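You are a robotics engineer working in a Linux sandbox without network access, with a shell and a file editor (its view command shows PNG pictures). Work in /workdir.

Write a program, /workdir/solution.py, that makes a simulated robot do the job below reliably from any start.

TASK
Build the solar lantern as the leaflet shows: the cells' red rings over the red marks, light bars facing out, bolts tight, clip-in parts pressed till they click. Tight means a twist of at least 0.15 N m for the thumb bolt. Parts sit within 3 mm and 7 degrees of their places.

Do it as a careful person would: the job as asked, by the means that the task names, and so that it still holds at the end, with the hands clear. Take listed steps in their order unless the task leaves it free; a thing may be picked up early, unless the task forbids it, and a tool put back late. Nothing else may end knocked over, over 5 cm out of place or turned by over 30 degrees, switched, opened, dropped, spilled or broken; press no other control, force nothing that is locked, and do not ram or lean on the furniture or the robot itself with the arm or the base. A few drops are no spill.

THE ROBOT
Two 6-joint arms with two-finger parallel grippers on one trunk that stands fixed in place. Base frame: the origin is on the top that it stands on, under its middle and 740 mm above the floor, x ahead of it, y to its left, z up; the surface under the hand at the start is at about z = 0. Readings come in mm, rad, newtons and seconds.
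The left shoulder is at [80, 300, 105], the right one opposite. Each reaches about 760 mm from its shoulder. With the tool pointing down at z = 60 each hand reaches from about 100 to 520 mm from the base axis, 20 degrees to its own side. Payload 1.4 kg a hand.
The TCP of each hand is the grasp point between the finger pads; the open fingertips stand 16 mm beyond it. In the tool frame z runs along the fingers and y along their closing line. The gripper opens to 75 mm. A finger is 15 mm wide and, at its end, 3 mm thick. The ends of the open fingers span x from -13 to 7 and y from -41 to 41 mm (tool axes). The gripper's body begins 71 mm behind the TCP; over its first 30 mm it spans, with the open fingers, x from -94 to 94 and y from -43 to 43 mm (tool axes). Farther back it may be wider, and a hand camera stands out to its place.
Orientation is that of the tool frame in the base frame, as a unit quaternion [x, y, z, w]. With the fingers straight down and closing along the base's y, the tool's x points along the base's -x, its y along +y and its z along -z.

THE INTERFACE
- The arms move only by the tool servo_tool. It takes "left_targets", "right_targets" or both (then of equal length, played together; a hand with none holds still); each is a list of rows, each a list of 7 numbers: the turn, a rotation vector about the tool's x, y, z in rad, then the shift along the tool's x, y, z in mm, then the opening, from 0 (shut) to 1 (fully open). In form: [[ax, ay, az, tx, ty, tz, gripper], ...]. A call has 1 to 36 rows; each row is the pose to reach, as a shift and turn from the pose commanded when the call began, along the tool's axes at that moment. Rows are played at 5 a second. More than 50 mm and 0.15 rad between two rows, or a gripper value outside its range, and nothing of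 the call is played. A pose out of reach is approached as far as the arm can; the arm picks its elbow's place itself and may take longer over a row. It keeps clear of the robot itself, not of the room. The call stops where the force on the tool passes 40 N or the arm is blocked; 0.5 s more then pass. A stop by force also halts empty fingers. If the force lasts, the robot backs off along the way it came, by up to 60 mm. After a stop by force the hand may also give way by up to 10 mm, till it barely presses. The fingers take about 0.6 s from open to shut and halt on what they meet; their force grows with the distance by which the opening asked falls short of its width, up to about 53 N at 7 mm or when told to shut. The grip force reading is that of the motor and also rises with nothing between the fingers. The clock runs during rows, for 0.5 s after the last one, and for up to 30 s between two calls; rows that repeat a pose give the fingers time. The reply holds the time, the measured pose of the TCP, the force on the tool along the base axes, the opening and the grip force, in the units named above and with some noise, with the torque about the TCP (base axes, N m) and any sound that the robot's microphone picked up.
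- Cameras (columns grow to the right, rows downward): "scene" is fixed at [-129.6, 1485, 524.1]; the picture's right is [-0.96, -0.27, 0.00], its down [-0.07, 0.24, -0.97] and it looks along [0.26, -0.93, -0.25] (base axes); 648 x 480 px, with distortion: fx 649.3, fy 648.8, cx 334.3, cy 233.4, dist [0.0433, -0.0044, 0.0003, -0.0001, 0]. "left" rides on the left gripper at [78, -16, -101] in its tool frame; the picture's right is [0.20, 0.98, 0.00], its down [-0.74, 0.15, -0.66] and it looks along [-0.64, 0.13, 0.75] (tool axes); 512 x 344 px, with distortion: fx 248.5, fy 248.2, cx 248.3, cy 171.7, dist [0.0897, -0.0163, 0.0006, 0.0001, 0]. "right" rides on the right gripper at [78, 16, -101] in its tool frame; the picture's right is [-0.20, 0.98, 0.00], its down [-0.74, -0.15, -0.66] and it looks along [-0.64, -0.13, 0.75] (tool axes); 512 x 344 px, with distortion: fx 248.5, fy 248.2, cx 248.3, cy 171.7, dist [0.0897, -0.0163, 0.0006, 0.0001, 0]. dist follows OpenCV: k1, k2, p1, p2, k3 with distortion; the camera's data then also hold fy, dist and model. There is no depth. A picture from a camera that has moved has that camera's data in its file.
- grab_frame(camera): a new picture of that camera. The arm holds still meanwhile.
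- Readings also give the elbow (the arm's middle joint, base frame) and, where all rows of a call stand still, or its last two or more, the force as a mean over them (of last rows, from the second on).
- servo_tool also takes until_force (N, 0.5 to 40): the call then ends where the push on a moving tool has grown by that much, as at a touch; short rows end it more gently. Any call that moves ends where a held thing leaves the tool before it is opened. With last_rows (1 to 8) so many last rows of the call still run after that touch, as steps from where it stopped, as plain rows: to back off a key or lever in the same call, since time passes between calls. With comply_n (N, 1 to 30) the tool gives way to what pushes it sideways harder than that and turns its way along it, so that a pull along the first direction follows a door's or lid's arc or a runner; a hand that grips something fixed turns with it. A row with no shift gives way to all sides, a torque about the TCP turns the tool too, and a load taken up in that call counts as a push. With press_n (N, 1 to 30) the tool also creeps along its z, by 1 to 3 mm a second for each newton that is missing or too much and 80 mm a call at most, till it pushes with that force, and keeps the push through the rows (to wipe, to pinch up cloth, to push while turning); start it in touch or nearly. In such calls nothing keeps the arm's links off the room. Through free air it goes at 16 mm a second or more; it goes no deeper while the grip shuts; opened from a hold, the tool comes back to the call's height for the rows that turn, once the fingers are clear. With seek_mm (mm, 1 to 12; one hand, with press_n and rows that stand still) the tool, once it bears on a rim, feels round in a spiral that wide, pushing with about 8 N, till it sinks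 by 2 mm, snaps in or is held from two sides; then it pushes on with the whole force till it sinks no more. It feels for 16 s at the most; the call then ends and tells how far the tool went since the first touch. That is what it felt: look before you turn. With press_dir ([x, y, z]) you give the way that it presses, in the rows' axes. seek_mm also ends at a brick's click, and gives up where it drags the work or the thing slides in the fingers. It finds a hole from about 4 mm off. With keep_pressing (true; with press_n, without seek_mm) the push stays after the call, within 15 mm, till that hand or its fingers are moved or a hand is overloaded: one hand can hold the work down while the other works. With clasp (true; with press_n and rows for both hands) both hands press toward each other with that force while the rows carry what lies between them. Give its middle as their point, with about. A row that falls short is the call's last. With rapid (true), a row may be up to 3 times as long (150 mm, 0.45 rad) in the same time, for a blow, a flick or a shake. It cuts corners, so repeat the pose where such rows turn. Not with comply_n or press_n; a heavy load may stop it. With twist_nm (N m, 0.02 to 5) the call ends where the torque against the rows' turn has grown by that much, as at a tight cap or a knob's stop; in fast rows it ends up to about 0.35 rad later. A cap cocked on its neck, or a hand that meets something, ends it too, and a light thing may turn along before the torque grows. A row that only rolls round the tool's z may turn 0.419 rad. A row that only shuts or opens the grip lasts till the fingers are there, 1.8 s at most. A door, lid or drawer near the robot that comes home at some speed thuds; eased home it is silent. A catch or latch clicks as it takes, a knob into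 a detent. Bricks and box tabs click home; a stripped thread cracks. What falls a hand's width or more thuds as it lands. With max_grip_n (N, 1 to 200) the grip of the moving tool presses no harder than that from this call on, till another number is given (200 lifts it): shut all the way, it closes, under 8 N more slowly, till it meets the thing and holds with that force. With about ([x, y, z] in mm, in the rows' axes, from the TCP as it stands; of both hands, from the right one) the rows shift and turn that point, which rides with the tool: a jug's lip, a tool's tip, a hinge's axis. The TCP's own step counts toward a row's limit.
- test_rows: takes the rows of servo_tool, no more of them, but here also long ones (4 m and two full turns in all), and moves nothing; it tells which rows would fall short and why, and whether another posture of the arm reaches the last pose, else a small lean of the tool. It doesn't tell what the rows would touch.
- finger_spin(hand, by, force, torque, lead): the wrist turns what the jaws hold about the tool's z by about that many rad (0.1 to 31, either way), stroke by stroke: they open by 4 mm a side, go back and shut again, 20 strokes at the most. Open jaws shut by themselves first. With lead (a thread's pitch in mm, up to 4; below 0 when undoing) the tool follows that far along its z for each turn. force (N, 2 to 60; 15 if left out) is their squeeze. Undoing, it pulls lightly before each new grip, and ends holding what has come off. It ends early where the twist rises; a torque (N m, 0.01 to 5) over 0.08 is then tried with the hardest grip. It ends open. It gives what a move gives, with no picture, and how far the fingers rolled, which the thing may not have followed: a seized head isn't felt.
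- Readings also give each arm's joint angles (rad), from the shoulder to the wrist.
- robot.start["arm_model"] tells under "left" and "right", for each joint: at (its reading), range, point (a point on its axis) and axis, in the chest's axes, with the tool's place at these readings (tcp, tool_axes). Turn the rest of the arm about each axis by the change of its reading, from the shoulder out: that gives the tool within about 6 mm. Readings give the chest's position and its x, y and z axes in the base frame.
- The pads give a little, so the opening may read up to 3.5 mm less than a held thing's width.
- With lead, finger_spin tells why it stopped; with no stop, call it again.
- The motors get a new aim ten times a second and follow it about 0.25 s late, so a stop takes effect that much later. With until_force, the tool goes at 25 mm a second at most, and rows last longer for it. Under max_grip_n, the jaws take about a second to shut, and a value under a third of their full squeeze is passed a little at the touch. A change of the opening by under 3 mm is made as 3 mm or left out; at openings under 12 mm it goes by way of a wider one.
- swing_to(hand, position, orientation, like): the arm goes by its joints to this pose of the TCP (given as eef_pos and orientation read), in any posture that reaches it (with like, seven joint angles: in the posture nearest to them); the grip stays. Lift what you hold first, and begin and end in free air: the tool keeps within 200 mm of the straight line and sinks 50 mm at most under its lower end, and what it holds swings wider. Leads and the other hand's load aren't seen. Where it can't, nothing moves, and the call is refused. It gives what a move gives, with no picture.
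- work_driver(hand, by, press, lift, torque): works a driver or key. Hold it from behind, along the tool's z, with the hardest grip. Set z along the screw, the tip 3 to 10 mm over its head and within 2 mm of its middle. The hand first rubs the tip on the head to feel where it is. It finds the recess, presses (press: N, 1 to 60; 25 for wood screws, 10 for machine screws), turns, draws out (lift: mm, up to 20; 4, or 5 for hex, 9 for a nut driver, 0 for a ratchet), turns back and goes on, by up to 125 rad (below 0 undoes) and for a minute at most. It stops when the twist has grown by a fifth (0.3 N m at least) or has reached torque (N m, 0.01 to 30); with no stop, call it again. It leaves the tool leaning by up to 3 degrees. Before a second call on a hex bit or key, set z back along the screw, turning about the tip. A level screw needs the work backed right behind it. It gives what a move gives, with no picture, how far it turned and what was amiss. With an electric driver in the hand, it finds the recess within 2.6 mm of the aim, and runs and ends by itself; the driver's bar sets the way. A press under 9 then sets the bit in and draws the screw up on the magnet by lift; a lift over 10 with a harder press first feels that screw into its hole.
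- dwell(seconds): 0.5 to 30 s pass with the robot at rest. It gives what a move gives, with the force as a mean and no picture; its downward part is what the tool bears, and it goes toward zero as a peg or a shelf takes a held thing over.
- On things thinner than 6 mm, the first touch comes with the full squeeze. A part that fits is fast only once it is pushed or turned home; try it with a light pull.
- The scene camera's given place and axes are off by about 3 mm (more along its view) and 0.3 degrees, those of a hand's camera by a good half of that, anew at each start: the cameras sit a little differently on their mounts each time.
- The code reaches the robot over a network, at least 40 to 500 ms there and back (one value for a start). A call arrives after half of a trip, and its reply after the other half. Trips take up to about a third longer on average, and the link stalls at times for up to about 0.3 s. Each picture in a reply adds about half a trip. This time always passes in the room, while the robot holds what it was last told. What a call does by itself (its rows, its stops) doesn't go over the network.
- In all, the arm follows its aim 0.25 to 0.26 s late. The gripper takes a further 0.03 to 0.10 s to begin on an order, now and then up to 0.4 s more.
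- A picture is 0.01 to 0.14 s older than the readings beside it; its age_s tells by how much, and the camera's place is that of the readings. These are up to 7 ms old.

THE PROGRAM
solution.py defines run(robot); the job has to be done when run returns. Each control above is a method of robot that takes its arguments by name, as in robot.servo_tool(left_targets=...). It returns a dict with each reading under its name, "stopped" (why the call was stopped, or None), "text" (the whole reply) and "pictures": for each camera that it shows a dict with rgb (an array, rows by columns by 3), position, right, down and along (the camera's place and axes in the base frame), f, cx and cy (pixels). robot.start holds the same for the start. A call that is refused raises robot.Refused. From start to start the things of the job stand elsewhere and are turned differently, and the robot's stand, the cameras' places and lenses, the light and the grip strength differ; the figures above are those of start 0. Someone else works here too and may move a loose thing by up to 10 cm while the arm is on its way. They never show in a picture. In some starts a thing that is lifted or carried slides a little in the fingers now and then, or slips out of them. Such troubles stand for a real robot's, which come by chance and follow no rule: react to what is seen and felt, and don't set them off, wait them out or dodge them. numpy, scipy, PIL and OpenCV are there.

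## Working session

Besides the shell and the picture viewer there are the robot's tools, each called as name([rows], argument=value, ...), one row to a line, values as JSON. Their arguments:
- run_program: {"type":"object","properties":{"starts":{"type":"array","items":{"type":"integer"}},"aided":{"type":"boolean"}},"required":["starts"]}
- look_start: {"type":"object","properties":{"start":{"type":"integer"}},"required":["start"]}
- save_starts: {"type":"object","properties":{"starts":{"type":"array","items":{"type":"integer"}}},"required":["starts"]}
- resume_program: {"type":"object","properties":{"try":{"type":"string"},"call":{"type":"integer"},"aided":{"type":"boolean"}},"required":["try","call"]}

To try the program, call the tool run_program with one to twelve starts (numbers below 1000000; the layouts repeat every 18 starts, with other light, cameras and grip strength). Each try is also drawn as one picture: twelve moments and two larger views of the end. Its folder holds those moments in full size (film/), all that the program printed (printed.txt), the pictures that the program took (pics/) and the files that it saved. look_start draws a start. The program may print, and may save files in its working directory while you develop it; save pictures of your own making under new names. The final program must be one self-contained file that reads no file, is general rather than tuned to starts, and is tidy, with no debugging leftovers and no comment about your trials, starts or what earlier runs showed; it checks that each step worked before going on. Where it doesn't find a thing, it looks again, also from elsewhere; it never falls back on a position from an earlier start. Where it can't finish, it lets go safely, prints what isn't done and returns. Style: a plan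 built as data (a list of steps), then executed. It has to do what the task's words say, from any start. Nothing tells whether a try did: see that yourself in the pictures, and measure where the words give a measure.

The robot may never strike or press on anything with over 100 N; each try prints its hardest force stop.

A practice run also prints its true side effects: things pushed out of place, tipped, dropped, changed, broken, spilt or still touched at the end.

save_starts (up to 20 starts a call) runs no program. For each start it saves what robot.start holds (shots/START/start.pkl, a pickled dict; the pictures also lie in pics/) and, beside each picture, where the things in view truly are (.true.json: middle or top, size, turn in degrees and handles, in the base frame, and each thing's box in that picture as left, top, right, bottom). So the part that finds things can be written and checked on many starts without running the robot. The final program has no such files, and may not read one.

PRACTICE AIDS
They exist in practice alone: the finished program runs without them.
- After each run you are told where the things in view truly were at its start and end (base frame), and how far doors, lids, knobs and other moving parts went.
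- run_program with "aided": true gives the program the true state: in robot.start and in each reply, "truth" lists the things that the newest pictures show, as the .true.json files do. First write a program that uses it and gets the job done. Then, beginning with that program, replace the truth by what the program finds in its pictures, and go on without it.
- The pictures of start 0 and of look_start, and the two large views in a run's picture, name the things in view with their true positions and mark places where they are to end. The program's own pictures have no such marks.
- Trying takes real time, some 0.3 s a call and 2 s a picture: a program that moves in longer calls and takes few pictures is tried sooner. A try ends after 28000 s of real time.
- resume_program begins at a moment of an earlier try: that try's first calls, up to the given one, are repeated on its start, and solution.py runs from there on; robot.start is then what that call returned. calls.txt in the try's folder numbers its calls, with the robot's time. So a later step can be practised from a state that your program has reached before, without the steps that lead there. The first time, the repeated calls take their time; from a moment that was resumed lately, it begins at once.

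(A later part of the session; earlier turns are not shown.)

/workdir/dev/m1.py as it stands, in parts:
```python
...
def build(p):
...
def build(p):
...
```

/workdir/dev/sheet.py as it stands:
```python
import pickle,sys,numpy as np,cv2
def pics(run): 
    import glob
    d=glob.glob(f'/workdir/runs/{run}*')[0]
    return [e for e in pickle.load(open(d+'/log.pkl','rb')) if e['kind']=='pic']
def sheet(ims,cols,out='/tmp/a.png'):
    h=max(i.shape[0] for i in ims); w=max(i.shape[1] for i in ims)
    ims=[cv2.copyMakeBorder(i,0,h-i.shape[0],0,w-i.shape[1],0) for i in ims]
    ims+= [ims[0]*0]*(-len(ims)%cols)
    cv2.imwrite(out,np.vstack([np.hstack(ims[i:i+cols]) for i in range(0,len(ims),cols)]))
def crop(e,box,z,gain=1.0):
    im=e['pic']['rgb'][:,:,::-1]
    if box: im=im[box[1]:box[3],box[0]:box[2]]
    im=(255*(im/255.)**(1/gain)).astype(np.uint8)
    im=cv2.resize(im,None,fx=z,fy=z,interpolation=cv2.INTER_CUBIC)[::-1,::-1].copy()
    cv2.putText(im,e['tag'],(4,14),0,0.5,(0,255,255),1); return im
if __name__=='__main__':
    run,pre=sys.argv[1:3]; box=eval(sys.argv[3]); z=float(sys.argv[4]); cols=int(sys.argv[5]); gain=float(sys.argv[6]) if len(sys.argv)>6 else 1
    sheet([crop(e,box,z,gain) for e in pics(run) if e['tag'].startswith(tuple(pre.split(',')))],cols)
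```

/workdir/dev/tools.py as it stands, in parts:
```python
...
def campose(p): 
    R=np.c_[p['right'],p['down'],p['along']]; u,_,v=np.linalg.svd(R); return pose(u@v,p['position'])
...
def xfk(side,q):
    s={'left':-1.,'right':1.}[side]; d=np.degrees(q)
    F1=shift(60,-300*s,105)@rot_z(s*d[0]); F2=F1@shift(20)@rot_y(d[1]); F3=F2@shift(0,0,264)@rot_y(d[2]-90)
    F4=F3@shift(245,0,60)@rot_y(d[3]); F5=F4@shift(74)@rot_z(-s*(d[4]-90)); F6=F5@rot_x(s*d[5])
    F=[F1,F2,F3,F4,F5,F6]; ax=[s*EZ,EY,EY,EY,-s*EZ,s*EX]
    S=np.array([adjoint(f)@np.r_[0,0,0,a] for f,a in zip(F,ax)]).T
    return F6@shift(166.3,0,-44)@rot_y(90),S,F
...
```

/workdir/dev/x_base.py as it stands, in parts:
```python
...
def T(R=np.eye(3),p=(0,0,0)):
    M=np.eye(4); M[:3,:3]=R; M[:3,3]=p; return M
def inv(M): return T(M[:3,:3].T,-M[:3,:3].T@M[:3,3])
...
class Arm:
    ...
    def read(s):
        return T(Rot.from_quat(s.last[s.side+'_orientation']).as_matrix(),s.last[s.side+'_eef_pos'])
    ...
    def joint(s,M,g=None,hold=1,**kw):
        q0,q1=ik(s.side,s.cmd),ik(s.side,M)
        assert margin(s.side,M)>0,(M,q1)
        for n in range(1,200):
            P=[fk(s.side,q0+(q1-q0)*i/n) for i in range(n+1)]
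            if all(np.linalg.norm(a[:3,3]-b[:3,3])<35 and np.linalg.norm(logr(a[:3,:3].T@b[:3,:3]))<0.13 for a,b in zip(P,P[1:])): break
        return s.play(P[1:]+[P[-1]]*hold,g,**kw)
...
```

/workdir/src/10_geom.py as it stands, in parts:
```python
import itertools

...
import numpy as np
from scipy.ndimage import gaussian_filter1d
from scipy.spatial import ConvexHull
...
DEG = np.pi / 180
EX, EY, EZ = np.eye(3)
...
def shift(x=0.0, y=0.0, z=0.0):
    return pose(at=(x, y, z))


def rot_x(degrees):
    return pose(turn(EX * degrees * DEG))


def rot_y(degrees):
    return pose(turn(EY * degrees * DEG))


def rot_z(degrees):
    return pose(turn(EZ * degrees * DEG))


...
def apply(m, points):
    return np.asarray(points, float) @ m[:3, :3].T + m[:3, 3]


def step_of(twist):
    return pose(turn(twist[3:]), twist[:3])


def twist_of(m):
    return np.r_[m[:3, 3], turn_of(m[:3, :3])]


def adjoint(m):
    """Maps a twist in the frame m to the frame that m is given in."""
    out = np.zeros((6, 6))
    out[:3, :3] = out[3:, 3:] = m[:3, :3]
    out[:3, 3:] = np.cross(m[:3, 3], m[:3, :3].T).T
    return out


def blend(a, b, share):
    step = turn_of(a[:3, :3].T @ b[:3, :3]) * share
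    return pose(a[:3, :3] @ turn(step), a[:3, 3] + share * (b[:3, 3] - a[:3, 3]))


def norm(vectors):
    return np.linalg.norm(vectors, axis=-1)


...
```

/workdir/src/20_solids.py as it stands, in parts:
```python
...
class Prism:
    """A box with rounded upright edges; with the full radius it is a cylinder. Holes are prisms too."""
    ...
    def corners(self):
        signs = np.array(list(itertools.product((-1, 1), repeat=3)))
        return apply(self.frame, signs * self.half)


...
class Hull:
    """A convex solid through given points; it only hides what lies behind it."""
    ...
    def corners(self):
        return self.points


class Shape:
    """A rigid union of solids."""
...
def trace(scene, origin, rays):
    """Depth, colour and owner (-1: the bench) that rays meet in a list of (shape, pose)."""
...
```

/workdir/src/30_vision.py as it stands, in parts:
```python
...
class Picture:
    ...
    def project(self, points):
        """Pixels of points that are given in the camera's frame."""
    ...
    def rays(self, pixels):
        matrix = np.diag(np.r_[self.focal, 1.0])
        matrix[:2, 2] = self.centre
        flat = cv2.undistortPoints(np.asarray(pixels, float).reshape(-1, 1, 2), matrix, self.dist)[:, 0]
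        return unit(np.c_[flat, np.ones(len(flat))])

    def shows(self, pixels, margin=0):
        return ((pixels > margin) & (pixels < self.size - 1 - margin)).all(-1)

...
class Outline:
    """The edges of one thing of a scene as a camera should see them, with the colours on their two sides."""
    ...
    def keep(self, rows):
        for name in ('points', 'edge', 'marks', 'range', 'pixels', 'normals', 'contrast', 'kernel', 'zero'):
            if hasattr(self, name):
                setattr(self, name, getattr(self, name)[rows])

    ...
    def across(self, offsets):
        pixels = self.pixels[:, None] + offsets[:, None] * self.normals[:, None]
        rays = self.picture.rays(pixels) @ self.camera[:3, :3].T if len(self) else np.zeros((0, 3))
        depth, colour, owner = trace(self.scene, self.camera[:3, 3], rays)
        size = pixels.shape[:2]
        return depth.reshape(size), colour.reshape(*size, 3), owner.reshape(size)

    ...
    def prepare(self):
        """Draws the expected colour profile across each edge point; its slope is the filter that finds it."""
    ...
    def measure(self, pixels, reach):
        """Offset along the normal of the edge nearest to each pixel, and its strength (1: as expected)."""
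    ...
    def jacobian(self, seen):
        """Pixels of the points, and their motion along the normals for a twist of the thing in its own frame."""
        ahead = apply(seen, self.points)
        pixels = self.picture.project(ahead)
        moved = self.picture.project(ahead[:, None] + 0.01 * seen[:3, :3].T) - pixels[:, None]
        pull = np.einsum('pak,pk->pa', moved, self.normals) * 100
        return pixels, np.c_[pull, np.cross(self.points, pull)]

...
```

```bash
cd /workdir; cat > /tmp/g1.py <<'E'
exec(open('/workdir/dev/tools.py').read()); exec(open('/workdir/dev/m1.py').read())
par,th,thr,objs,osig,L,R=pickle.load(open('/workdir/dev/b5.pkl','rb'))
S=build({**par,'go':49,'panL':66,'panW':44,'barw':12,'pil':14,'cell_d':18})
scene=[(S[n],p) for n,p in objs]
across0=Outline.across
for g in(1.0,1.5,2.2):
  out={}
  for v in (L[::3]+R[::3]):
    pic=Picture(v['e']['pic']); lin=lambda c:(c/128)**g*128/g
    for k,(n,p) in enumerate(objs):
        if n not in('deck','roof','foot','panel','pillar','stopper','disc','board','cell','globe','bar'): continue
        c=apply(inv(v['cam'])@p,S[n].middle)
        if c[2]<30 or norm(c)>260 or not pic.shows(pic.project(c),20) or pic.project(c)[1]>130: continue
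        Outline.across=across0
        o=Outline(pic,v['cam'],scene,k)
        if len(o)<20: continue
        d,col,own=o.across(np.array([-1.,1.]))
        o.keep((own==k).sum(1)==1)
        if len(o)<10: continue
        Outline.across=lambda s,off:(lambda r:(r[0],lin(r[1]),r[2]))(across0(s,off))
        raw=pic.rgb; pic.rgb=lin(raw); o.prepare()
        if len(o)<10: pic.rgb=raw; continue
        off,st=o.measure(o.pixels,2); pic.rgb=raw
        d,col,own=o.across(np.array([-1.,1.])); sg=np.where(own[:,0]==k,1,-1)
        ok=(st>.3)&(np.abs(off)<1.2)
        _,J=o.jacobian(inv(v['cam'])@p)
        A=np.c_[sg,o.normals][ok]
        if ok.sum()>10: out.setdefault(n+v['e']['side'][0],[]).append(np.linalg.solve(A.T@A+np.diag([0,1,1]),A.T@off[ok])[0])
  print(g,{k:(round(float(np.median(x)),2),round(float(np.std(x)),2)) for k,x in sorted(out.items())})
E
python3 /tmp/g1.py
```

```text
1.0 {'barr': (0.16, 0.08), 'boardl': (0.06, 0.28), 'celll': (0.14, 0.3), 'deckl': (0.03, 0.17), 'discr': (-0.13, 0.05), 'footl': (-0.22, 0.16), 'footr': (0.33, 0.17), 'glober': (0.32, 0.01), 'panell': (-0.06, 0.15), 'pillarr': (0.04, 0.08), 'roofl': (-0.05, 0.01), 'stopperr': (-0.13, 0.0)}
1.5 {'barr': (0.11, 0.14), 'boardl': (0.09, 0.29), 'celll': (0.08, 0.37), 'deckl': (0.01, 0.17), 'discr': (-0.26, 0.06), 'footl': (-0.18, 0.15), 'footr': (0.41, 0.08), 'glober': (0.26, 0.03), 'panell': (0.03, 0.12), 'pillarr': (-0.03, 0.03), 'roofl': (-0.12, 0.03), 'stopperr': (-0.34, 0.0)}
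2.2 {'barr': (0.1, 0.13), 'boardl': (0.12, 0.29), 'celll': (0.28, 0.32), 'deckl': (-0.04, 0.17), 'discr': (-0.54, 0.07), 'footl': (-0.09, 0.1), 'footr': (0.37, 0.07), 'glober': (0.21, 0.04), 'panell': (0.14, 0.19), 'pillarr': (-0.16, 0.06), 'roofl': (-0.3, 0.02), 'stopperr': (-0.57, 0.0)}
```

```bash
cd /workdir; cat > src/35_parts.py <<'E'
# ---------------------------------------------------------------- the kit

def foot_shape(marks=()):
    """The foot; marks are the x and y of its red marks."""
    pockets = [Prism('black', 67.6, 19.1, 5.7, 20, x=CELL_X, y=y, light=0.75) for y in CELL_YS]
    pockets.append(Prism('black', 23.6, 41.6, 12.2, 20, x=38, light=0.85))
    return Shape(
        Prism('black', 140, 56, 0, 15, 12.2, holes=pockets),
        *[rod('brass', 11, 15, 20, x=x, holes=[rod('dark', 6, 10, 25, x=x)]) for x in BOLT_XS],
        *[Prism('steel', 1, 8, 5.7, 15.2, x=CELL_X + end, y=y) for y in CELL_YS for end in (-33.5, 33.5)],
        *[Prism('red', 13.5, 16.3, 1, 5.9, x=x, y=y) for x, y in marks])


def deck_shape():
    holes = [Prism('grey', 5.8, 13.4, 13.5, 30, x=-38, light=0.4), rod('dark', 7.4, -1, 30, x=38)]
    holes += [rod('green', 5.8, -1, 30, x=x, light=0.25) for x in BOLT_XS]
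    return Shape(
        Prism('green', 140, 56, 0, 20.4, 12.4, holes=holes),
        rod('white', 42.3, 20.4, 24.7), Prism('brass', 9.7, 9.7, 24.7, 39),
        *[rod('green', 19, 20.4, 28.1, x=x, holes=[rod('green', 14.6, 10, 40, x=x, light=0.6)]) for x in BOLT_XS])


def core_shape():
    slots = [Prism('steel', 18.4, 5.6, 0, 38, y=11.9, frame=rot_z(side),
                   holes=[Prism('steel', 15.1, 3.9, 2, 39, y=11.05, frame=rot_z(side), light=0.7),
                          Prism('steel', 8.7, 6, 2, 39, y=15, frame=rot_z(side), light=0.7)])
             for side in range(0, 360, 90)]
    return Shape(Prism('steel', 18.3, 18.3, 0, 38, holes=[Prism('dark', 10.3, 10.3, -1, 39, light=3)]), *slots)


def roof_shape():
    holes = [Prism('green', 67.4, 45.1, 14.4, 20, light=0.85)]
    holes += [rod('green', 7.7, -1, 20, x=x, light=0.25) for x in (-42, 42)]
    holes += [rod('green', 6, -1, 20, x=x, light=0.25) for x in BOLT_XS]
    return Shape(Prism('green', 140, 56, 0, 16, 12, holes=holes),
                 *[Prism('copper', 6.5, 8.5, 13, 14.5, x=x) for x in (-22, 22)])


def handle_shape():
    flat = rot_x(90)
    gaps = [Prism('yellow', 71.6, 50.3, -20, 20, 2, y=5.15, frame=flat), Prism('yellow', 120, 30, -30, 0)]
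    return Shape(Prism('yellow', 94.4, 59.8, -6.1, 6.1, 8.2, y=9.9, frame=flat, holes=gaps),
                 *[rod('yellow', 7, -7.6, 0, x=x) for x in (-42, 42)])


def tray_shape():
    holes = [Prism('dark', 67.8, 18.7, 7, 20, x=-52.3, y=y, light=3) for y in (-44.6, -8.4)]
    holes += [rod('dark', 7.8, 3, 20, x=x, y=38.5, light=3) for x in (2.3, 86.3)]
    holes.append(Prism('dark', 6, 13.5, 3, 20, x=72.5, y=-31.8, light=3))
    return Shape(Prism('tray', 192.6, 128.5, 0, 12.6, 4, holes=holes))


CELL_X, CELL_YS, BOLT_XS = -10.2, (-11.1, 11.1), (-60, 60)
SHAPES = {
    'foot': foot_shape(),
    'cell': Shape(rod('purple', 18.4, -32.5, 32.5, frame=rot_y(90)), rod('red', 18.5, 18.2, 27, frame=rot_y(90))),
    'board': Shape(Prism('blue', 22, 40, 0, 2), Prism('steel', 13, 13, 2, 10, light=1.15), rod('steel', 5.9, 10, 34),
                   *[Prism('black', 7, 7, 2, 3.3, x=-4 * side, y=13 * side) for side in (-1, 1)]),
    'deck': deck_shape(),
    'stopper': Shape(Prism('red', 12, 20, 5.8, 14), Prism('red', 5.6, 12.8, 0, 5.8)),
    'knob': Shape(rod('black', 15.4, 0, 15)),
    'core': core_shape(),
    'bar': Shape(Prism('steel', 12, 3, 0, 52), Prism('amber', 7.2, 0.2, 3, 48.3, y=-1.5)),
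    'globe': Shape(rod('glass', 49.2, 0, 74, holes=[rod('glass', 43.4, -1, 75)])),
    'disc': Shape(rod('steel', 49, 9, 17), rod('steel', 38, 0, 9)),
    'pillar': Shape(rod('yellow', 14, 0, 88, holes=[rod('yellow', 6, -1, 90, light=0.3)])),
    'roof': roof_shape(),
    'bolt': Shape(rod('black', 21.3, 127.8, 140), rod('steel', 4.9, 0, 127.8, light=0.8)),
    'panel': Shape(Prism('navy', 66, 44, 0, 3.8)),
    'handle': handle_shape(),
    'tray': tray_shape(),
    'bar rack': Shape(Prism('grey', 170.4, 44, 0, 17.6, 3)),
    'pillar rack': Shape(Prism('grey', 192.6, 56, 0, 31.6, 3)),
}
E
cat > src/40_kinematics.py <<'E'
# ---------------------------------------------------------------- the arms' build

JOINT_LOW = np.array([-2.583, -1.536, 0.035, -1.536, 0.035, -2.059])
JOINT_HIGH = np.array([3.019, 2.059, 3.054, 1.536, 3.107, 2.059])
JOINT_KEEP = np.array([0.1, 0.1, 0.1, 0.03, 0.25, 0.04])
UPPER_ARM, FOREARM, WRIST = 264.0, np.array([245.0, 0.0, 60.0]), 74.0
TIP = 16.5
FINGER = np.array([  # z, far x, near x, inner y, outer y
    (TIP, -5, 6, 0, 2.6), (0, -19, 7, 0, 6.5), (-35, -52, 9.5, 0.4, 15.5), (-55, -92, 11, 0.9, 23), (-71, -92, 12, 1, 23)])


def spin(axis, angles):
    """Turns about the axis 0, 1 or 2, as an array of poses."""
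    out = np.zeros(np.shape(angles) + (4, 4))
    a, b = (axis + 1) % 3, (axis + 2) % 3
    out[..., axis, axis] = out[..., 3, 3] = 1
    out[..., a, a] = out[..., b, b] = np.cos(angles)
    out[..., b, a] = np.sin(angles)
    out[..., a, b] = -out[..., b, a]
    return out


def link_poses(sign, joints):
    """The six links and the tool in the frame of the arm's stand. The sign is -1 for the left arm."""
    q = np.moveaxis(joints, -1, 0)
    steps = (shift(0, 0, 105) @ spin(2, sign * q[0]), shift(20) @ spin(1, q[1]),
             shift(0, 0, UPPER_ARM) @ spin(1, q[2] - np.pi / 2), shift(*FOREARM) @ spin(1, q[3]),
             shift(WRIST) @ spin(2, sign * (np.pi / 2 - q[4])), spin(0, sign * q[5]), shift(166.3, 0, -44) @ rot_y(90))
    return list(itertools.accumulate(steps, np.matmul))


def joint_screws(sign, joints):
    """The twist of the tool, in its own axes, for a turn of each joint."""
    *links, tool = link_poses(sign, joints)
    axes = (sign * EZ, EY, EY, EY, -sign * EZ, sign * EX)
    return np.array([adjoint(inv(tool) @ link)[:, 3:] @ axis for link, axis in zip(links, axes)]).T


def solve_joints(sign, tools):
    """The joints for tool poses in the frame of the arm's stand; NaN where there are none."""
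    wrist = tools[..., :3, :] @ (-44, 0, -166.3, 1) - (0, 0, 105)
    swivel = np.arctan2(wrist[..., 1], wrist[..., 0])
    rest = spin(2, -swivel) @ tools
    side = np.arcsin(np.clip(rest[..., 1, 2], -1, 1))
    pitch = (np.arctan2(-rest[..., 2, 2], rest[..., 0, 2]) + 2) % (2 * np.pi) - 2
    rest = spin(2, -side) @ spin(1, -pitch) @ rest
    out = norm(wrist[..., :2]) - 20 - WRIST * np.cos(pitch)
    up = wrist[..., 2] + WRIST * np.sin(pitch)
    fore = norm(FOREARM)
    cosine = (out ** 2 + up ** 2 - UPPER_ARM ** 2 - fore ** 2) / (2 * UPPER_ARM * fore)
    bend = np.arccos(np.where(np.abs(cosine) < 0.985, cosine, np.nan))
    shoulder = np.arctan2(out, up) - np.arctan2(fore * np.sin(bend), UPPER_ARM + fore * cosine)
    elbow = bend + np.arctan2(FOREARM[2], FOREARM[0])
    return np.stack([sign * swivel, shoulder, elbow, pitch - shoulder - elbow + np.pi / 2, np.pi / 2 - sign * side,
                     sign * np.arctan2(rest[..., 2, 1], rest[..., 1, 1])], -1)


def joint_room(joints):
    """How far the joints are from the ends of their useful range, in rad."""
    return np.nan_to_num((np.minimum(joints - JOINT_LOW, JOINT_HIGH - joints) - JOINT_KEEP).min(-1), nan=-9.0)


def finger_shape():
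    """The finger on the tool's +y side when shut, a little larger than it is, and the rail it runs on."""
    grown = FINGER + (0, -0.7, 0.7, -0.4, 0.7)
    grown[0, 0] += 0.7
    return [[(x, y, cut[0]) for cut in pair for x in cut[1:3] for y in cut[3:]] for pair in zip(grown, grown[1:])]


def finger_balls():
    """Balls (x, y, z, radius) that fill the finger on the tool's +y side when shut."""
    balls, z = [], TIP - 1.3
    while z > -71:
        far, near, inner, outer = (np.interp(-z, -FINGER[:, 0], FINGER[:, k]) for k in range(1, 5))
        radius = (outer - inner) / 2
        pitch = max(3.0, 1.2 * radius)
        xs = np.linspace(far + radius, near - 0.8 * radius, int((near - far) / pitch) + 1)
        balls += [(x, inner + radius, z, radius) for x in xs]
        z -= pitch
    return np.array(balls)


def hand_balls(sign, opening):
    """Balls that fill the fingers, the gripper's body and the camera, in the tool's frame."""
    finger = FINGER_BALLS + (0, opening / 2, 0, 0)
    body = [(x, y, -86, 20) for x in (-74, -53, -31, -10) for y in (-28, 0, 28)]
    body += [(-44, 0, z, 38) for z in (-115, -140, -165)]
    body += [(x, sign * (x + 44) / 8, -116, 12) for x in (0, 18, 36, 54)] + [(84, 16 * sign, -108, 21)]
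    return np.vstack([finger, finger * (1, -1, 1, 1), body])


FINGER_BALLS = finger_balls()
FINGERS = [Shape(*[Hull('finger', np.array(points) * (1, side, 1)) for points in finger_shape()]) for side in (-1, 1)]
RAIL = Shape(Prism('finger', 106, 130, -101, -66, x=-39))
LINK_BALLS = [  # link, then x, y, z and radius in its frame
    *[(0, 0, 0, z, 52) for z in (-70, -35, 0)], *[(1, 0, 0, z, 45) for z in range(45, 280, 44)],
    *[(2, x, 0, 60, 40) for x in range(40, 250, 41)], (3, 40, 0, 0, 40), (3, 74, 0, 0, 40), (3, 74, 0, 40, 36)]
E
cat > src/45_belief.py <<'E'
# ---------------------------------------------------------------- what the robot believes

def spread_of(*values):
    """A twist's covariance from its standard deviations: x, y, z in mm, then three turns in degrees."""
    return np.diag((np.array(values) * (1, 1, 1, DEG, DEG, DEG)) ** 2)


class Belief:
    """One Kalman filter over the errors of the arms, of the cameras' mounts and of the things' places."""

    def __init__(self):
        self.frames = []
        self.covariance = np.zeros((0, 0))

    def enrol(self, frame, covariance):
        start = len(self.covariance)
        self.frames.append(frame)
        self.covariance = block_diag(self.covariance, covariance)
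        return slice(start, len(self.covariance))

    def relation(self, frame, reference):
        """The pose of a frame as seen from another, and how its error depends on the state."""
        seen = inv(reference.pose()) @ frame.pose()
        return seen, frame.jacobian() - adjoint(inv(seen)) @ reference.jacobian()

    def doubt(self, frame, reference):
        jacobian = self.relation(frame, reference)[1]
        return jacobian @ self.covariance @ jacobian.T

    def learn(self, frame, reference, seen, information):
        """Takes in a measurement of where a frame is, as seen from another."""
        for _ in range(1):
            expected, jacobian = self.relation(frame, reference)
            shared = self.covariance @ jacobian.T
            gain = shared @ np.linalg.solve(np.eye(6) + information @ jacobian @ shared, information)
            change = gain @ twist_of(inv(expected) @ seen)
        self.covariance -= gain @ shared.T
        self.covariance = (self.covariance + self.covariance.T) / 2
        for each in self.frames:
            each.nudge(change[each.slots])


class Frame:
    """A pose on top of its parent's; its error is a twist in its own axes."""

    def __init__(self, belief, parent, local, covariance):
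        self.belief, self.parent, self.local = belief, parent, local
        self.slots = belief.enrol(self, covariance)

    def pose(self):
        return self.parent.pose() @ self.local if self.parent else self.local

    def own_jacobian(self):
        return np.eye(6)

    def jacobian(self):
        out = np.zeros((6, len(self.belief.covariance)))
        if self.parent:
            out += adjoint(inv(self.local)) @ self.parent.jacobian()
        out[:, self.slots] += self.own_jacobian()
        return out

    def nudge(self, change):
        self.local = self.local @ step_of(change)

    def loosen(self, covariance):
        self.belief.covariance[self.slots, self.slots] += covariance

    def fade(self, share):
        """Keeps only this share of the link between the frame's error and all else."""
        self.belief.covariance[self.slots] *= share
        self.belief.covariance[:, self.slots] *= share

    def put(self, parent, local, covariance):
        self.parent, self.local = parent, local
        self.fade(0)
        self.loosen(covariance)

    def hang_on(self, parent):
        """From now on the frame moves with another parent; it stays where it is."""
        local, rows = self.belief.relation(self, parent)
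        self.parent, self.local = parent, local
        covariance = self.belief.covariance
        covariance[self.slots] = rows @ covariance
        covariance[:, self.slots] = covariance @ rows.T


class Linkage(Frame):
    """The tool on an arm's stand. Each joint is off its reading by an offset and a sag under the hand's weight."""

    def __init__(self, belief, stand, sign):
        spread = np.array([1.5, 1.5, 1.5, 3.5, 2, 2, 0.01, 0.5, 0.5, 1.5, 1.5, 1.5]) * DEG
        super().__init__(belief, stand, np.eye(4), np.diag(spread ** 2))
        self.sign, self.errors, self.joints = sign, np.zeros(12), np.zeros(6)

    def levers(self, joints):
        """The weight's lever about each joint, per 400 mm."""
        *links, tool = link_poses(self.sign, joints)
        middle = tool[..., :3, :] @ (-40, 0, -120, 1)
        axes = ((2, self.sign), (1, 1), (1, 1), (1, 1), (2, -self.sign), (0, self.sign))
        return np.stack([way * np.cross(middle - link[..., :3, 3], link[..., :3, axis])[..., 2]
                         for link, (axis, way) in zip(links, axes)], -1) / 400

    def bend(self, joints):
        return self.errors[:6] + self.errors[6:] * self.levers(joints)

    def set(self, joints):
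        self.joints = joints
        self.local = link_poses(self.sign, joints + self.bend(joints))[-1]

    def own_jacobian(self):
        screws = joint_screws(self.sign, self.joints + self.bend(self.joints))
        return np.c_[screws, screws * self.levers(self.joints)]

    def nudge(self, change):
        self.errors = self.errors + change
        self.set(self.joints)
E
sed -i 's/^from scipy.ndimage import gaussian_filter1d/from scipy.linalg import block_diag\nfrom scipy.ndimage import distance_transform_edt, gaussian_filter1d, map_coordinates/' src/10_geom.py
python3 - <<'E'
import re
p='/workdir/src/45_belief.py'; s=open(p).read()
s=s.replace('''        for _ in range(1):
            expected, jacobian = self.relation(frame, reference)
            shared = self.covariance @ jacobian.T
            gain = shared @ np.linalg.solve(np.eye(6) + information @ jacobian @ shared, information)
            change = gain @ twist_of(inv(expected) @ seen)
''','''        expected, jacobian = self.relation(frame, reference)
        shared = self.covariance @ jacobian.T
        gain = shared @ np.linalg.solve(np.eye(6) + information @ jacobian @ shared, information)
        change = gain @ twist_of(inv(expected) @ seen)
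''')
open(p,'w').write(s)
E
cat > /tmp/k1.py <<'E'
exec(open('/workdir/dev/tools.py').read())
for f in ('40_kinematics','45_belief'): exec(open(f'/workdir/src/{f}.py').read())
rng=np.random.default_rng(0)
q=rng.uniform(JOINT_LOW+.2,JOINT_HIGH-.2,(1000,6))
for sg,side in((-1,'left'),(1,'right')):
    M=link_poses(sg,q)[-1]; print(np.abs(shift(60,-300*sg,0)@M[0]-xfk(side,q[0])[0]).max())
    e=np.abs(solve_joints(sg,M)-q).max(1); print((e<1e-6).mean())
print(len(FINGER_BALLS),len(hand_balls(1,10)))
# greedy survey poses
d=pickle.load(open('/workdir/shots/0/start.pkl','rb'))
DOWN=rot_y(180)
G=np.stack(np.meshgrid(np.arange(70,630,20),np.arange(-500,721,20),[10]),-1).reshape(-1,3).astype(float)
reach=np.minimum(norm(G[:,:2]-(60,300)),norm(G[:,:2]-(60,-300))); G=G[(reach<600)&(reach>80)]
C=[]
for sg,side in((-1,'left'),(1,'right')):
    pic=Picture(d['pictures'][side]); at=np.array(d['arm_model'][side]['at'])[[0,1,3,4,5,6]]
    st=shift(60,-300*sg,0); TC=inv(st@link_poses(sg,at)[-1])@campose(d['pictures'][side])
    u=np.stack(np.meshgrid(np.arange(0,512,4),np.arange(0,344,4)),-1)
    own=trace([(s,shift(0,0,1000)) for s in FINGERS+[RAIL]],TC[:3,3]+(0,0,1000),pic.rays(u.reshape(-1,2))@TC[:3,:3].T)[2].reshape(u.shape[:2])
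    free=cv2.erode((own<0).astype(np.uint8),np.ones((7,7)))
    for a in range(-90,91,15):
      for r in(170,230,290):
        for z,p in((200,15),(230,25)):
          for roll in(-100,-50,0,50,100):
            M=rot_z(a)@shift(r,0,z)@rot_y(-p)@rot_z(roll)@DOWN
            if joint_room(solve_joints(sg,M))<0.0: continue
            W=st@M
            if abs(W[1,3])<90 or W[0,3]<100: continue
            c=W@TC; P=apply(inv(c),G); px=pic.project(P); ok=pic.shows(px,18)&(P[:,2]>50)
            i=(px/4).astype(int).clip(0,(127,85)); ok&=free[i[:,1],i[:,0]]>0
            dist=norm(P); el=(c[2,3]-10)/dist
            C.append(((side,a,r,z,p,roll),ok*np.clip((620-dist)/250,0,1)*np.clip((el-.4)/.25,0,1)))
print(len(C)); cov=np.zeros(len(G)); f=lambda c:(1-np.exp(-1.3*c))
for k in range(16):
    b=max(C,key=lambda c:f(cov+c[1]).sum()); cov+=b[1]; print(b[0],round(f(cov).mean(),3),(cov<.5).mean().round(3))
print(G[cov<.4][:,:2].astype(int).tolist())
E
python3 /tmp/k1.py
```

```text
1.1368683772161603e-13
0.782
1.1368683772161603e-13
0.782
103 226
600
('left', -60, 230, 200, 15, 50) 0.141 0.837
('left', 15, 230, 200, 15, 50) 0.267 0.673
('right', -15, 170, 200, 15, 100) 0.382 0.528
('left', -45, 290, 200, 15, 100) 0.48 0.413
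('right', 15, 170, 200, 15, -50) 0.554 0.31
('left', 15, 290, 200, 15, 0) 0.624 0.22
('right', 30, 230, 200, 15, 50) 0.676 0.172
('right', 0, 230, 200, 15, -100) 0.721 0.126
('left', 30, 290, 200, 15, 50) 0.766 0.072
('left', -45, 230, 200, 15, 100) 0.8 0.057
('left', 45, 230, 200, 15, -50) 0.827 0.04
('right', 15, 290, 200, 15, 0) 0.851 0.024
('left', -30, 170, 200, 15, -50) 0.869 0.016
('right', -30, 170, 200, 15, -50) 0.886 0.013
('left', 30, 230, 200, 15, 50) 0.902 0.007
('right', 45, 290, 200, 15, -100) 0.916 0.002
[[610, 440], [610, 460]]
```

```bash
cd /workdir; cat > src/50_arm.py <<'E'
# ---------------------------------------------------------------- driving an arm

FULL_OPENING = 75.0
DOWN = rot_y(180)
REAL_JOINTS = [0, 1, 3, 4, 5, 6]
STIFFNESS = np.array([80, 80, 80, 10, 10, 10]) * 1000.0  # N mm per rad
FRICTION_LAG = np.array([0.25, 0.55, 0.42, 0.35, 0.4, 0.3]) * DEG
WANDER = spread_of(0.7, 0.7, 0.7, 0.17, 0.17, 0.17)


def camera_pose(data):
    left, _, right = np.linalg.svd(np.column_stack([data['right'], data['down'], data['along']]))
    return pose(left @ right, data['position'])


class Arm:
    """One arm. Its joints are springs with friction, so the aim is led past the place that is wanted."""

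    def __init__(self, robot, belief, side):
        self.robot, self.side, self.sign = robot, side, -1 if side == 'left' else 1
        model = robot.start['arm_model'][side]
        self.base = shift(*model['point'][0][:2])
        self.joints = self.aim = self.settled = np.array(model['at'])[REAL_JOINTS]
        sway = shift(*robot.start['chest position']) @ shift(z=-105)
        self.mount = inv(sway @ self.read_pose(self.joints)) @ camera_pose(robot.start['pictures'][side])
        self.stand = Frame(belief, None, self.base, spread_of(10, 10, 4, 0.4, 0.4, 0.01))
        self.linkage = Linkage(belief, self.stand, self.sign)
        self.hand = Frame(belief, self.linkage, np.eye(4), WANDER)
        self.camera = Frame(belief, self.hand, self.mount, spread_of(1.2, 1.2, 1.2, 0.2, 0.2, 0.2))
        self.linkage.set(self.joints)
        self.lag = np.array([FRICTION_LAG, -FRICTION_LAG])
        self.opening = self.width = FULL_OPENING
        self.adrift = True
        self.held = None
        self.force = np.zeros(3)
        self.sounds = []

    def read_pose(self, joints):
        """The tool's pose as the robot itself reckons it."""
        return self.base @ link_poses(self.sign, joints)[-1]

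    def links_at(self, joints):
        return [self.stand.local @ link for link in link_poses(self.sign, joints + self.linkage.bend(joints))]

    def pose_at(self, joints):
        return self.links_at(joints)[-1] @ self.hand.local

    def joints_for(self, tools):
        true = solve_joints(self.sign, inv(self.stand.local) @ tools @ inv(self.hand.local))
        return true - self.linkage.bend(true - self.linkage.errors[:6])

    def settle(self, joints=None):
        """Tells the belief where the arm is; the farther it went, the less is known of its local error."""
        joints = self.joints if joints is None else joints
        share = np.exp(-0.5 * (norm(joints - self.settled) / 0.5) ** 2)
        self.hand.local = step_of(share * twist_of(self.hand.local))
        self.hand.fade(share)
        self.hand.loosen((1 - share ** 2) * WANDER)
        self.settled = joints
        self.linkage.set(joints)

    def take_reading(self, reply):
        joints = np.array(reply[self.side + '_joint angles'])[REAL_JOINTS]
        told = pose(Rotation.from_quat(reply[self.side + '_orientation']).as_matrix(), reply[self.side + '_eef_pos'])
        weight = 1 / np.array([0.06, 0.06, 0.06, 0.0006, 0.0006, 0.0006])
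        screws = joint_screws(self.sign, joints) * weight[:, None]
        miss = twist_of(inv(self.read_pose(joints)) @ told) * weight
        self.joints = joints + np.linalg.solve(screws.T @ screws + np.eye(6) / 0.0003 ** 2, screws.T @ miss)
        self.linkage.set(self.joints)
        self.width = reply[self.side + '_gripper_width']
        self.force = np.array(reply.get(self.side + '_mean force') or reply[self.side + '_contact_force'])
        self.sounds += [line for line in reply['text'].splitlines() if 'sound' in line or 'heard' in line]

    def play(self, aims, opening=None, **options):
        """Commands the joints through these aims, five a second. Tells whether all were played."""
        self.opening = self.opening if opening is None else float(np.clip(opening, 0, FULL_OPENING))
        rows, last = [], self.aim
        for aim in aims:
            step = twist_of(inv(self.read_pose(last)) @ self.read_pose(aim))
            count = 1 + int(max(norm(step[:3]) / 46, norm(step[3:]) / 0.14))
            rows += list(np.linspace(last, aim, count + 1)[1:])
            last = aim
        for first in range(0, len(rows), 36):
            part = np.array(rows[first:first + 36])
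            steps = [twist_of(step) for step in inv(self.read_pose(self.aim)) @ self.read_pose(part)]
            targets = [[*step[3:].tolist(), *step[:3].tolist(), self.opening / FULL_OPENING] for step in steps]
            reply = self.robot.servo_tool(**{self.side + '_targets': targets}, **options)
            self.take_reading(reply)
            self.aim = part[-1]
            if reply['stopped'] or re.search('out of reach|short of|fell short', reply['text']):
                self.aim, self.adrift = self.joints, True
                return False
        return True

    def anchor(self):
        """Makes the commanded pose known again, in free air."""
        tool = self.read_pose(self.joints)
        joints = self.joints
        try:
            self.take_reading(self.robot.swing_to(
                hand=self.side, position=tool[:3, 3].tolist(), like=np.insert(joints, 2, 0).tolist(),
                orientation=Rotation.from_matrix(tool[:3, :3]).as_quat().tolist()))
        except self.robot.Refused:
            return
        self.aim, self.adrift = joints, False

    def led(self, path):
        """The aims that make the joints follow a path in spite of their friction."""
        aims, place, aim = [], self.joints, self.aim
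        for joints in path:
            moving = np.abs(joints - place) > 0.02 * DEG
            aim = np.where(moving, joints + np.where(joints > place, *self.lag), aim)
            place = np.where(moving, joints, place)
            aims.append(aim)
        return aims

    def follow(self, path, opening=None, free=True, **options):
        """Goes through these joint readings. In free air it learns how far the joints lag."""
        travel = path[-1] - ([self.joints] + list(path))[max(0, len(path) - 4)]
        aims = self.led(path)
        done = self.play(aims + aims[-1:], opening, **options)
        if done and free:
            rows = np.array([travel > 0.5 * DEG, travel < -0.5 * DEG])
            self.lag = self.lag + 0.5 * rows * np.clip(self.aim - self.joints - self.lag, -0.5 * DEG, 0.5 * DEG)
        return done

    def joint_line(self, corners, pace=34.0):
        """Rows along straight lines in joint space, about pace mm apart and shorter at the end."""
        path = []
        for start, end in zip(corners, corners[1:]):
            tools = self.read_pose(np.linspace(start, end, 9))
            steps = np.array([twist_of(inv(a) @ b) for a, b in zip(tools, tools[1:])])
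            length = 8 * max(norm(steps[:, :3]).max(), 300 * norm(steps[:, 3:]).max())
            path += list(np.linspace(start, end, 2 + int(length / pace))[1:])
        return eased(corners[0], path)

    def straight_line(self, start, end, pace):
        """Rows along a straight line between two tool poses."""
        step = twist_of(inv(start) @ end)
        count = 1 + int(max(norm(step[:3]), 300 * norm(step[3:])) / pace)
        return list(self.joints_for(np.array([blend(start, end, (k + 1) / count) for k in range(count)])))

    def slide_to(self, tool, pace=15.0, **more):
        path = self.straight_line(self.hand.pose(), tool, pace)
        path = [joints for joints in path if joint_room(joints + 0) > -0.025]
        return bool(path) and self.follow(eased(self.joints, path), **more)


def eased(start, path):
    before = ([start] + path)[-2]
    return path[:-1] + [before + share * (path[-1] - before) for share in (0.7, 1.0)]
E
sed -i 's/^import itertools/import itertools\nimport re/' src/10_geom.py
cat > dev/rec.py <<'E'
import pickle,time
class Rec:
    "logs every call"
    def __init__(s,robot): s.r=robot; s.start=robot.start; s.Refused=robot.Refused; s.log=[('start',{},robot.start)]
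    def __getattr__(s,name):
        if name.startswith('__'): raise AttributeError(name)
        f=getattr(s.r,name)
        def g(**kw):
            try: r=f(**kw)
            except s.Refused as e: s.log.append((name,kw,{'refused':str(e)})); print('REFUSED',name,e); raise
            s.log.append((name,kw,r))
            x=[l for l in r['text'].split('\n') if l and not l.startswith(('time','left_','right_','chest')) and 'joints allow' not in l]
            if x and name!='grab_frame': print('  #%d %s'%(len(s.log)-1,' | '.join(x)[:300]))
            return r
        return g
    def save(s): pickle.dump(s.log,open('log.pkl','wb'))
E
cat > dev/x_survey.py <<'E'
np.set_printoptions(precision=2,suppress=True,linewidth=170)
SURVEY={'left':[(45,230,-50),(15,290,0),(30,290,50),(15,230,50),(-30,170,-50),(-60,230,50),(-45,290,100)],
 'right':[(-30,170,-50),(0,230,-100),(15,170,-50),(45,290,-100),(15,290,0),(30,230,50),(-15,170,100)]}
def run(robot):
    R=Rec(robot); B=Belief(); A={s:Arm(R,B,s) for s in SURVEY}
    try:
        for a in A.values():
            a.anchor(); sw=a.sign*a.joints[0]/DEG
            a.follow(a.joint_line([a.joints,a.joints_for(a.base@rot_z(sw)@shift(240,0,200)@rot_y(-15)@DOWN)]),0)
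        for s,a in A.items():
            for sw,r,roll in SURVEY[s]:
                q=a.joints_for(a.base@rot_z(sw)@shift(r,0,200)@rot_y(-15)@rot_z(roll)@DOWN)
                a.follow(a.joint_line([a.joints,q])); R.grab_frame(camera=s)
            a.follow(a.joint_line([a.joints,a.joints_for(a.base@rot_z(-20*a.sign)@shift(200,0,210)@rot_y(-20)@DOWN)]))
            print(s,(a.lag/DEG).tolist()[0][:0],a.lag[0]/DEG,a.lag[1]/DEG)
    finally: R.save()
E
cat src/*.py dev/rec.py dev/x_survey.py > solution.py; python3 -c "import solution"
```

```text
(no output)
```

run_program(starts=[0,9], aided=true)

```text
start 0: the program ran to its end; ended at 59 s after 34 calls; force stops 0; side effects: none; picture: runs/008_start0/film.png
truly, at the start (base frame, mm): lantern foot middle [282.0, 14.0, 10.0], turned 174.0 degrees; dimmer board middle [207.0, 176.0, 37.0], turned -122.0 degrees; lantern deck middle [415.0, 238.0, 20.0], turned -84.0 degrees; lamp core middle [410.0, 117.0, 19.0], turned -119.0 degrees; light bar middle [373.0, -101.0, 29.0], turned -95.0 degrees; light bar middle [369.0, -143.0, 29.0], turned -95.0 degrees; light bar middle [365.0, -185.0, 29.0], turned -95.0 degrees; light bar middle [361.0, -227.0, 29.0], turned -95.0 degrees; mirror disc middle [206.0, -87.0, 9.0], turned -91.0 degrees; lantern pillar middle [452.0, -160.0, 54.0], turned -83.0 degrees; lantern pillar middle [459.0, -208.0, 54.0], turned -83.0 degrees; lantern roof middle [501.0, 213.0, 8.0], turned -92.0 degrees; lantern cell middle [235.0, 248.0, 16.0], turned -122.0 degrees; lantern cell middle [265.0, 229.0, 16.0], turned 58.0 degrees; port stopper middle [264.0, -134.0, 6.0], turned 24.0 degrees; thumb bolt middle [466.0, -258.0, 74.0], turned -82.0 degrees
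truly, at the end (base frame, mm): lantern foot middle [282.0, 14.0, 10.0], turned 174.0 degrees; dimmer board middle [207.0, 176.0, 37.0], turned -122.0 degrees; lantern deck middle [415.0, 238.0, 20.0], turned -84.0 degrees; lamp core middle [410.0, 117.0, 19.0], turned -119.0 degrees; light bar middle [373.0, -101.0, 29.0], turned -95.0 degrees; light bar middle [369.0, -143.0, 29.0], turned -95.0 degrees; light bar middle [365.0, -185.0, 29.0], turned -95.0 degrees; light bar middle [361.0, -227.0, 29.0], turned -95.0 degrees; lantern globe middle [196.0, -213.0, 37.0], turned -172.0 degrees; mirror disc middle [206.0, -87.0, 9.0], turned -91.0 degrees; lantern pillar middle [452.0, -160.0, 54.0], turned -83.0 degrees; lantern pillar middle [459.0, -208.0, 54.0], turned -83.0 degrees; lantern roof middle [501.0, 213.0, 8.0], turned -92.0 degrees; lantern cell middle [235.0, 248.0, 16.0], turned -122.0 degrees; lantern cell middle [265.0, 229.0, 16.0], turned 58.0 degrees; port stopper middle [264.0, -134.0, 6.0], turned 24.0 degrees
left [] [0.25 0.43 0.37 0.38 0.04 0.53] [-0.17 -0.36 -0.61 -0.35 -0.28 -0.33]
right [] [0.24 0.3  0.27 0.45 0.26 0.41] [-0.26 -0.35 -0.46 -0.51 -0.21 -0.54]

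start 9: the program ran to its end; ended at 58 s after 34 calls; force stops 0; side effects: none; picture: runs/008_start9/film.png
truly, at the start (base frame, mm): lantern foot middle [365.0, 296.0, 10.0], turned 157.0 degrees; dimmer board middle [265.0, 494.0, 37.0], turned -90.0 degrees; lantern deck middle [416.0, 613.0, 20.0], turned -82.0 degrees; lamp core middle [173.0, 419.0, 19.0], turned -19.0 degrees; light bar middle [322.0, 132.0, 29.0], turned -64.0 degrees; light bar middle [340.0, 94.0, 29.0], turned -64.0 degrees; light bar middle [359.0, 56.0, 29.0], turned -64.0 degrees; light bar middle [378.0, 19.0, 29.0], turned -64.0 degrees; lantern globe middle [136.0, 41.0, 37.0], turned 23.0 degrees; mirror disc middle [222.0, 124.0, 9.0], turned 48.0 degrees; lantern pillar middle [458.0, 192.0, 54.0], turned -92.0 degrees; lantern pillar middle [456.0, 144.0, 54.0], turned -92.0 degrees; lantern roof middle [558.0, 497.0, 8.0], turned -70.0 degrees; lantern cell middle [251.0, 570.0, 16.0], turned -90.0 degrees; lantern cell middle [287.0, 570.0, 16.0], turned 90.0 degrees; dimmer knob middle [401.0, 441.0, 8.0], turned 94.0 degrees
truly, at the end (base frame, mm): lantern foot middle [365.0, 296.0, 10.0], turned 157.0 degrees; dimmer board middle [265.0, 494.0, 37.0], turned -90.0 degrees; lantern deck middle [416.0, 613.0, 20.0], turned -82.0 degrees; lamp core middle [173.0, 419.0, 19.0], turned -19.0 degrees; light bar middle [322.0, 132.0, 29.0], turned -64.0 degrees; light bar middle [340.0, 94.0, 29.0], turned -64.0 degrees; light bar middle [359.0, 56.0, 29.0], turned -64.0 degrees; light bar middle [378.0, 19.0, 29.0], turned -64.0 degrees; lantern globe middle [136.0, 41.0, 37.0], turned 23.0 degrees; mirror disc middle [222.0, 124.0,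 9.0], turned 48.0 degrees; lantern pillar middle [458.0, 192.0, 54.0], turned -92.0 degrees; lantern pillar middle [456.0, 144.0, 54.0], turned -92.0 degrees; lantern roof middle [558.0, 497.0, 8.0], turned -70.0 degrees; lantern cell middle [251.0, 570.0, 16.0], turned -90.0 degrees; lantern cell middle [287.0, 570.0, 16.0], turned 90.0 degrees; dimmer knob middle [401.0, 441.0, 8.0], turned 94.0 degrees
left [] [0.21 0.28 0.25 0.52 0.09 0.42] [-0.14 -0.27 -0.46 -0.56 -0.36 -0.33]
right [] [0.26 0.45 0.57 0.34 0.36 0.36] [-0.34 -0.48 -0.77 -0.29 -0.45 -0.34]
```

```bash
ls /workdir/runs
```

```text
002_start1
003_start0
004_start0
005_start0
006_start0
007_start0
008_start0
008_start9
```

```bash
cd /workdir; cat > /tmp/s1.py <<'E'
import sys,pickle,glob,cv2,numpy as np
sys.path.insert(0,'/workdir/dev'); from sheet import sheet
log=pickle.load(open(glob.glob(f'/workdir/runs/{sys.argv[1]}/log.pkl')[0],'rb'))
ims=[cv2.resize(r['pictures'][k['camera']]['rgb'][:290][::-1,::-1,::-1],None,fx=.85,fy=.85,interpolation=cv2.INTER_AREA) for n,k,r in log if n=='grab_frame']
sheet(ims,4)
print([r['text'] for n,k,r in log if n=='swing_to'][0][-300:])
E
python3 /tmp/s1.py 008_start9
```

```text
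 [0.0, 0.8, 0.2]
right_torque: [0.01, 0.03, 0.0]
right_gripper_width: 74.9
right_grip_force: 0.1
right_joint angles: [0.009, 0.443, 0.0, 1.288, 1.426, 1.562, 0.009]
right_elbow: [192.9, -298.9, 343.0]
chest position: [-0.1, -0.0, 104.9]
chest axes: [[1.0, 0.0, 0.0], [0.0, 1.0, 0.0], [0.0, 0.0, 1.0]]
```

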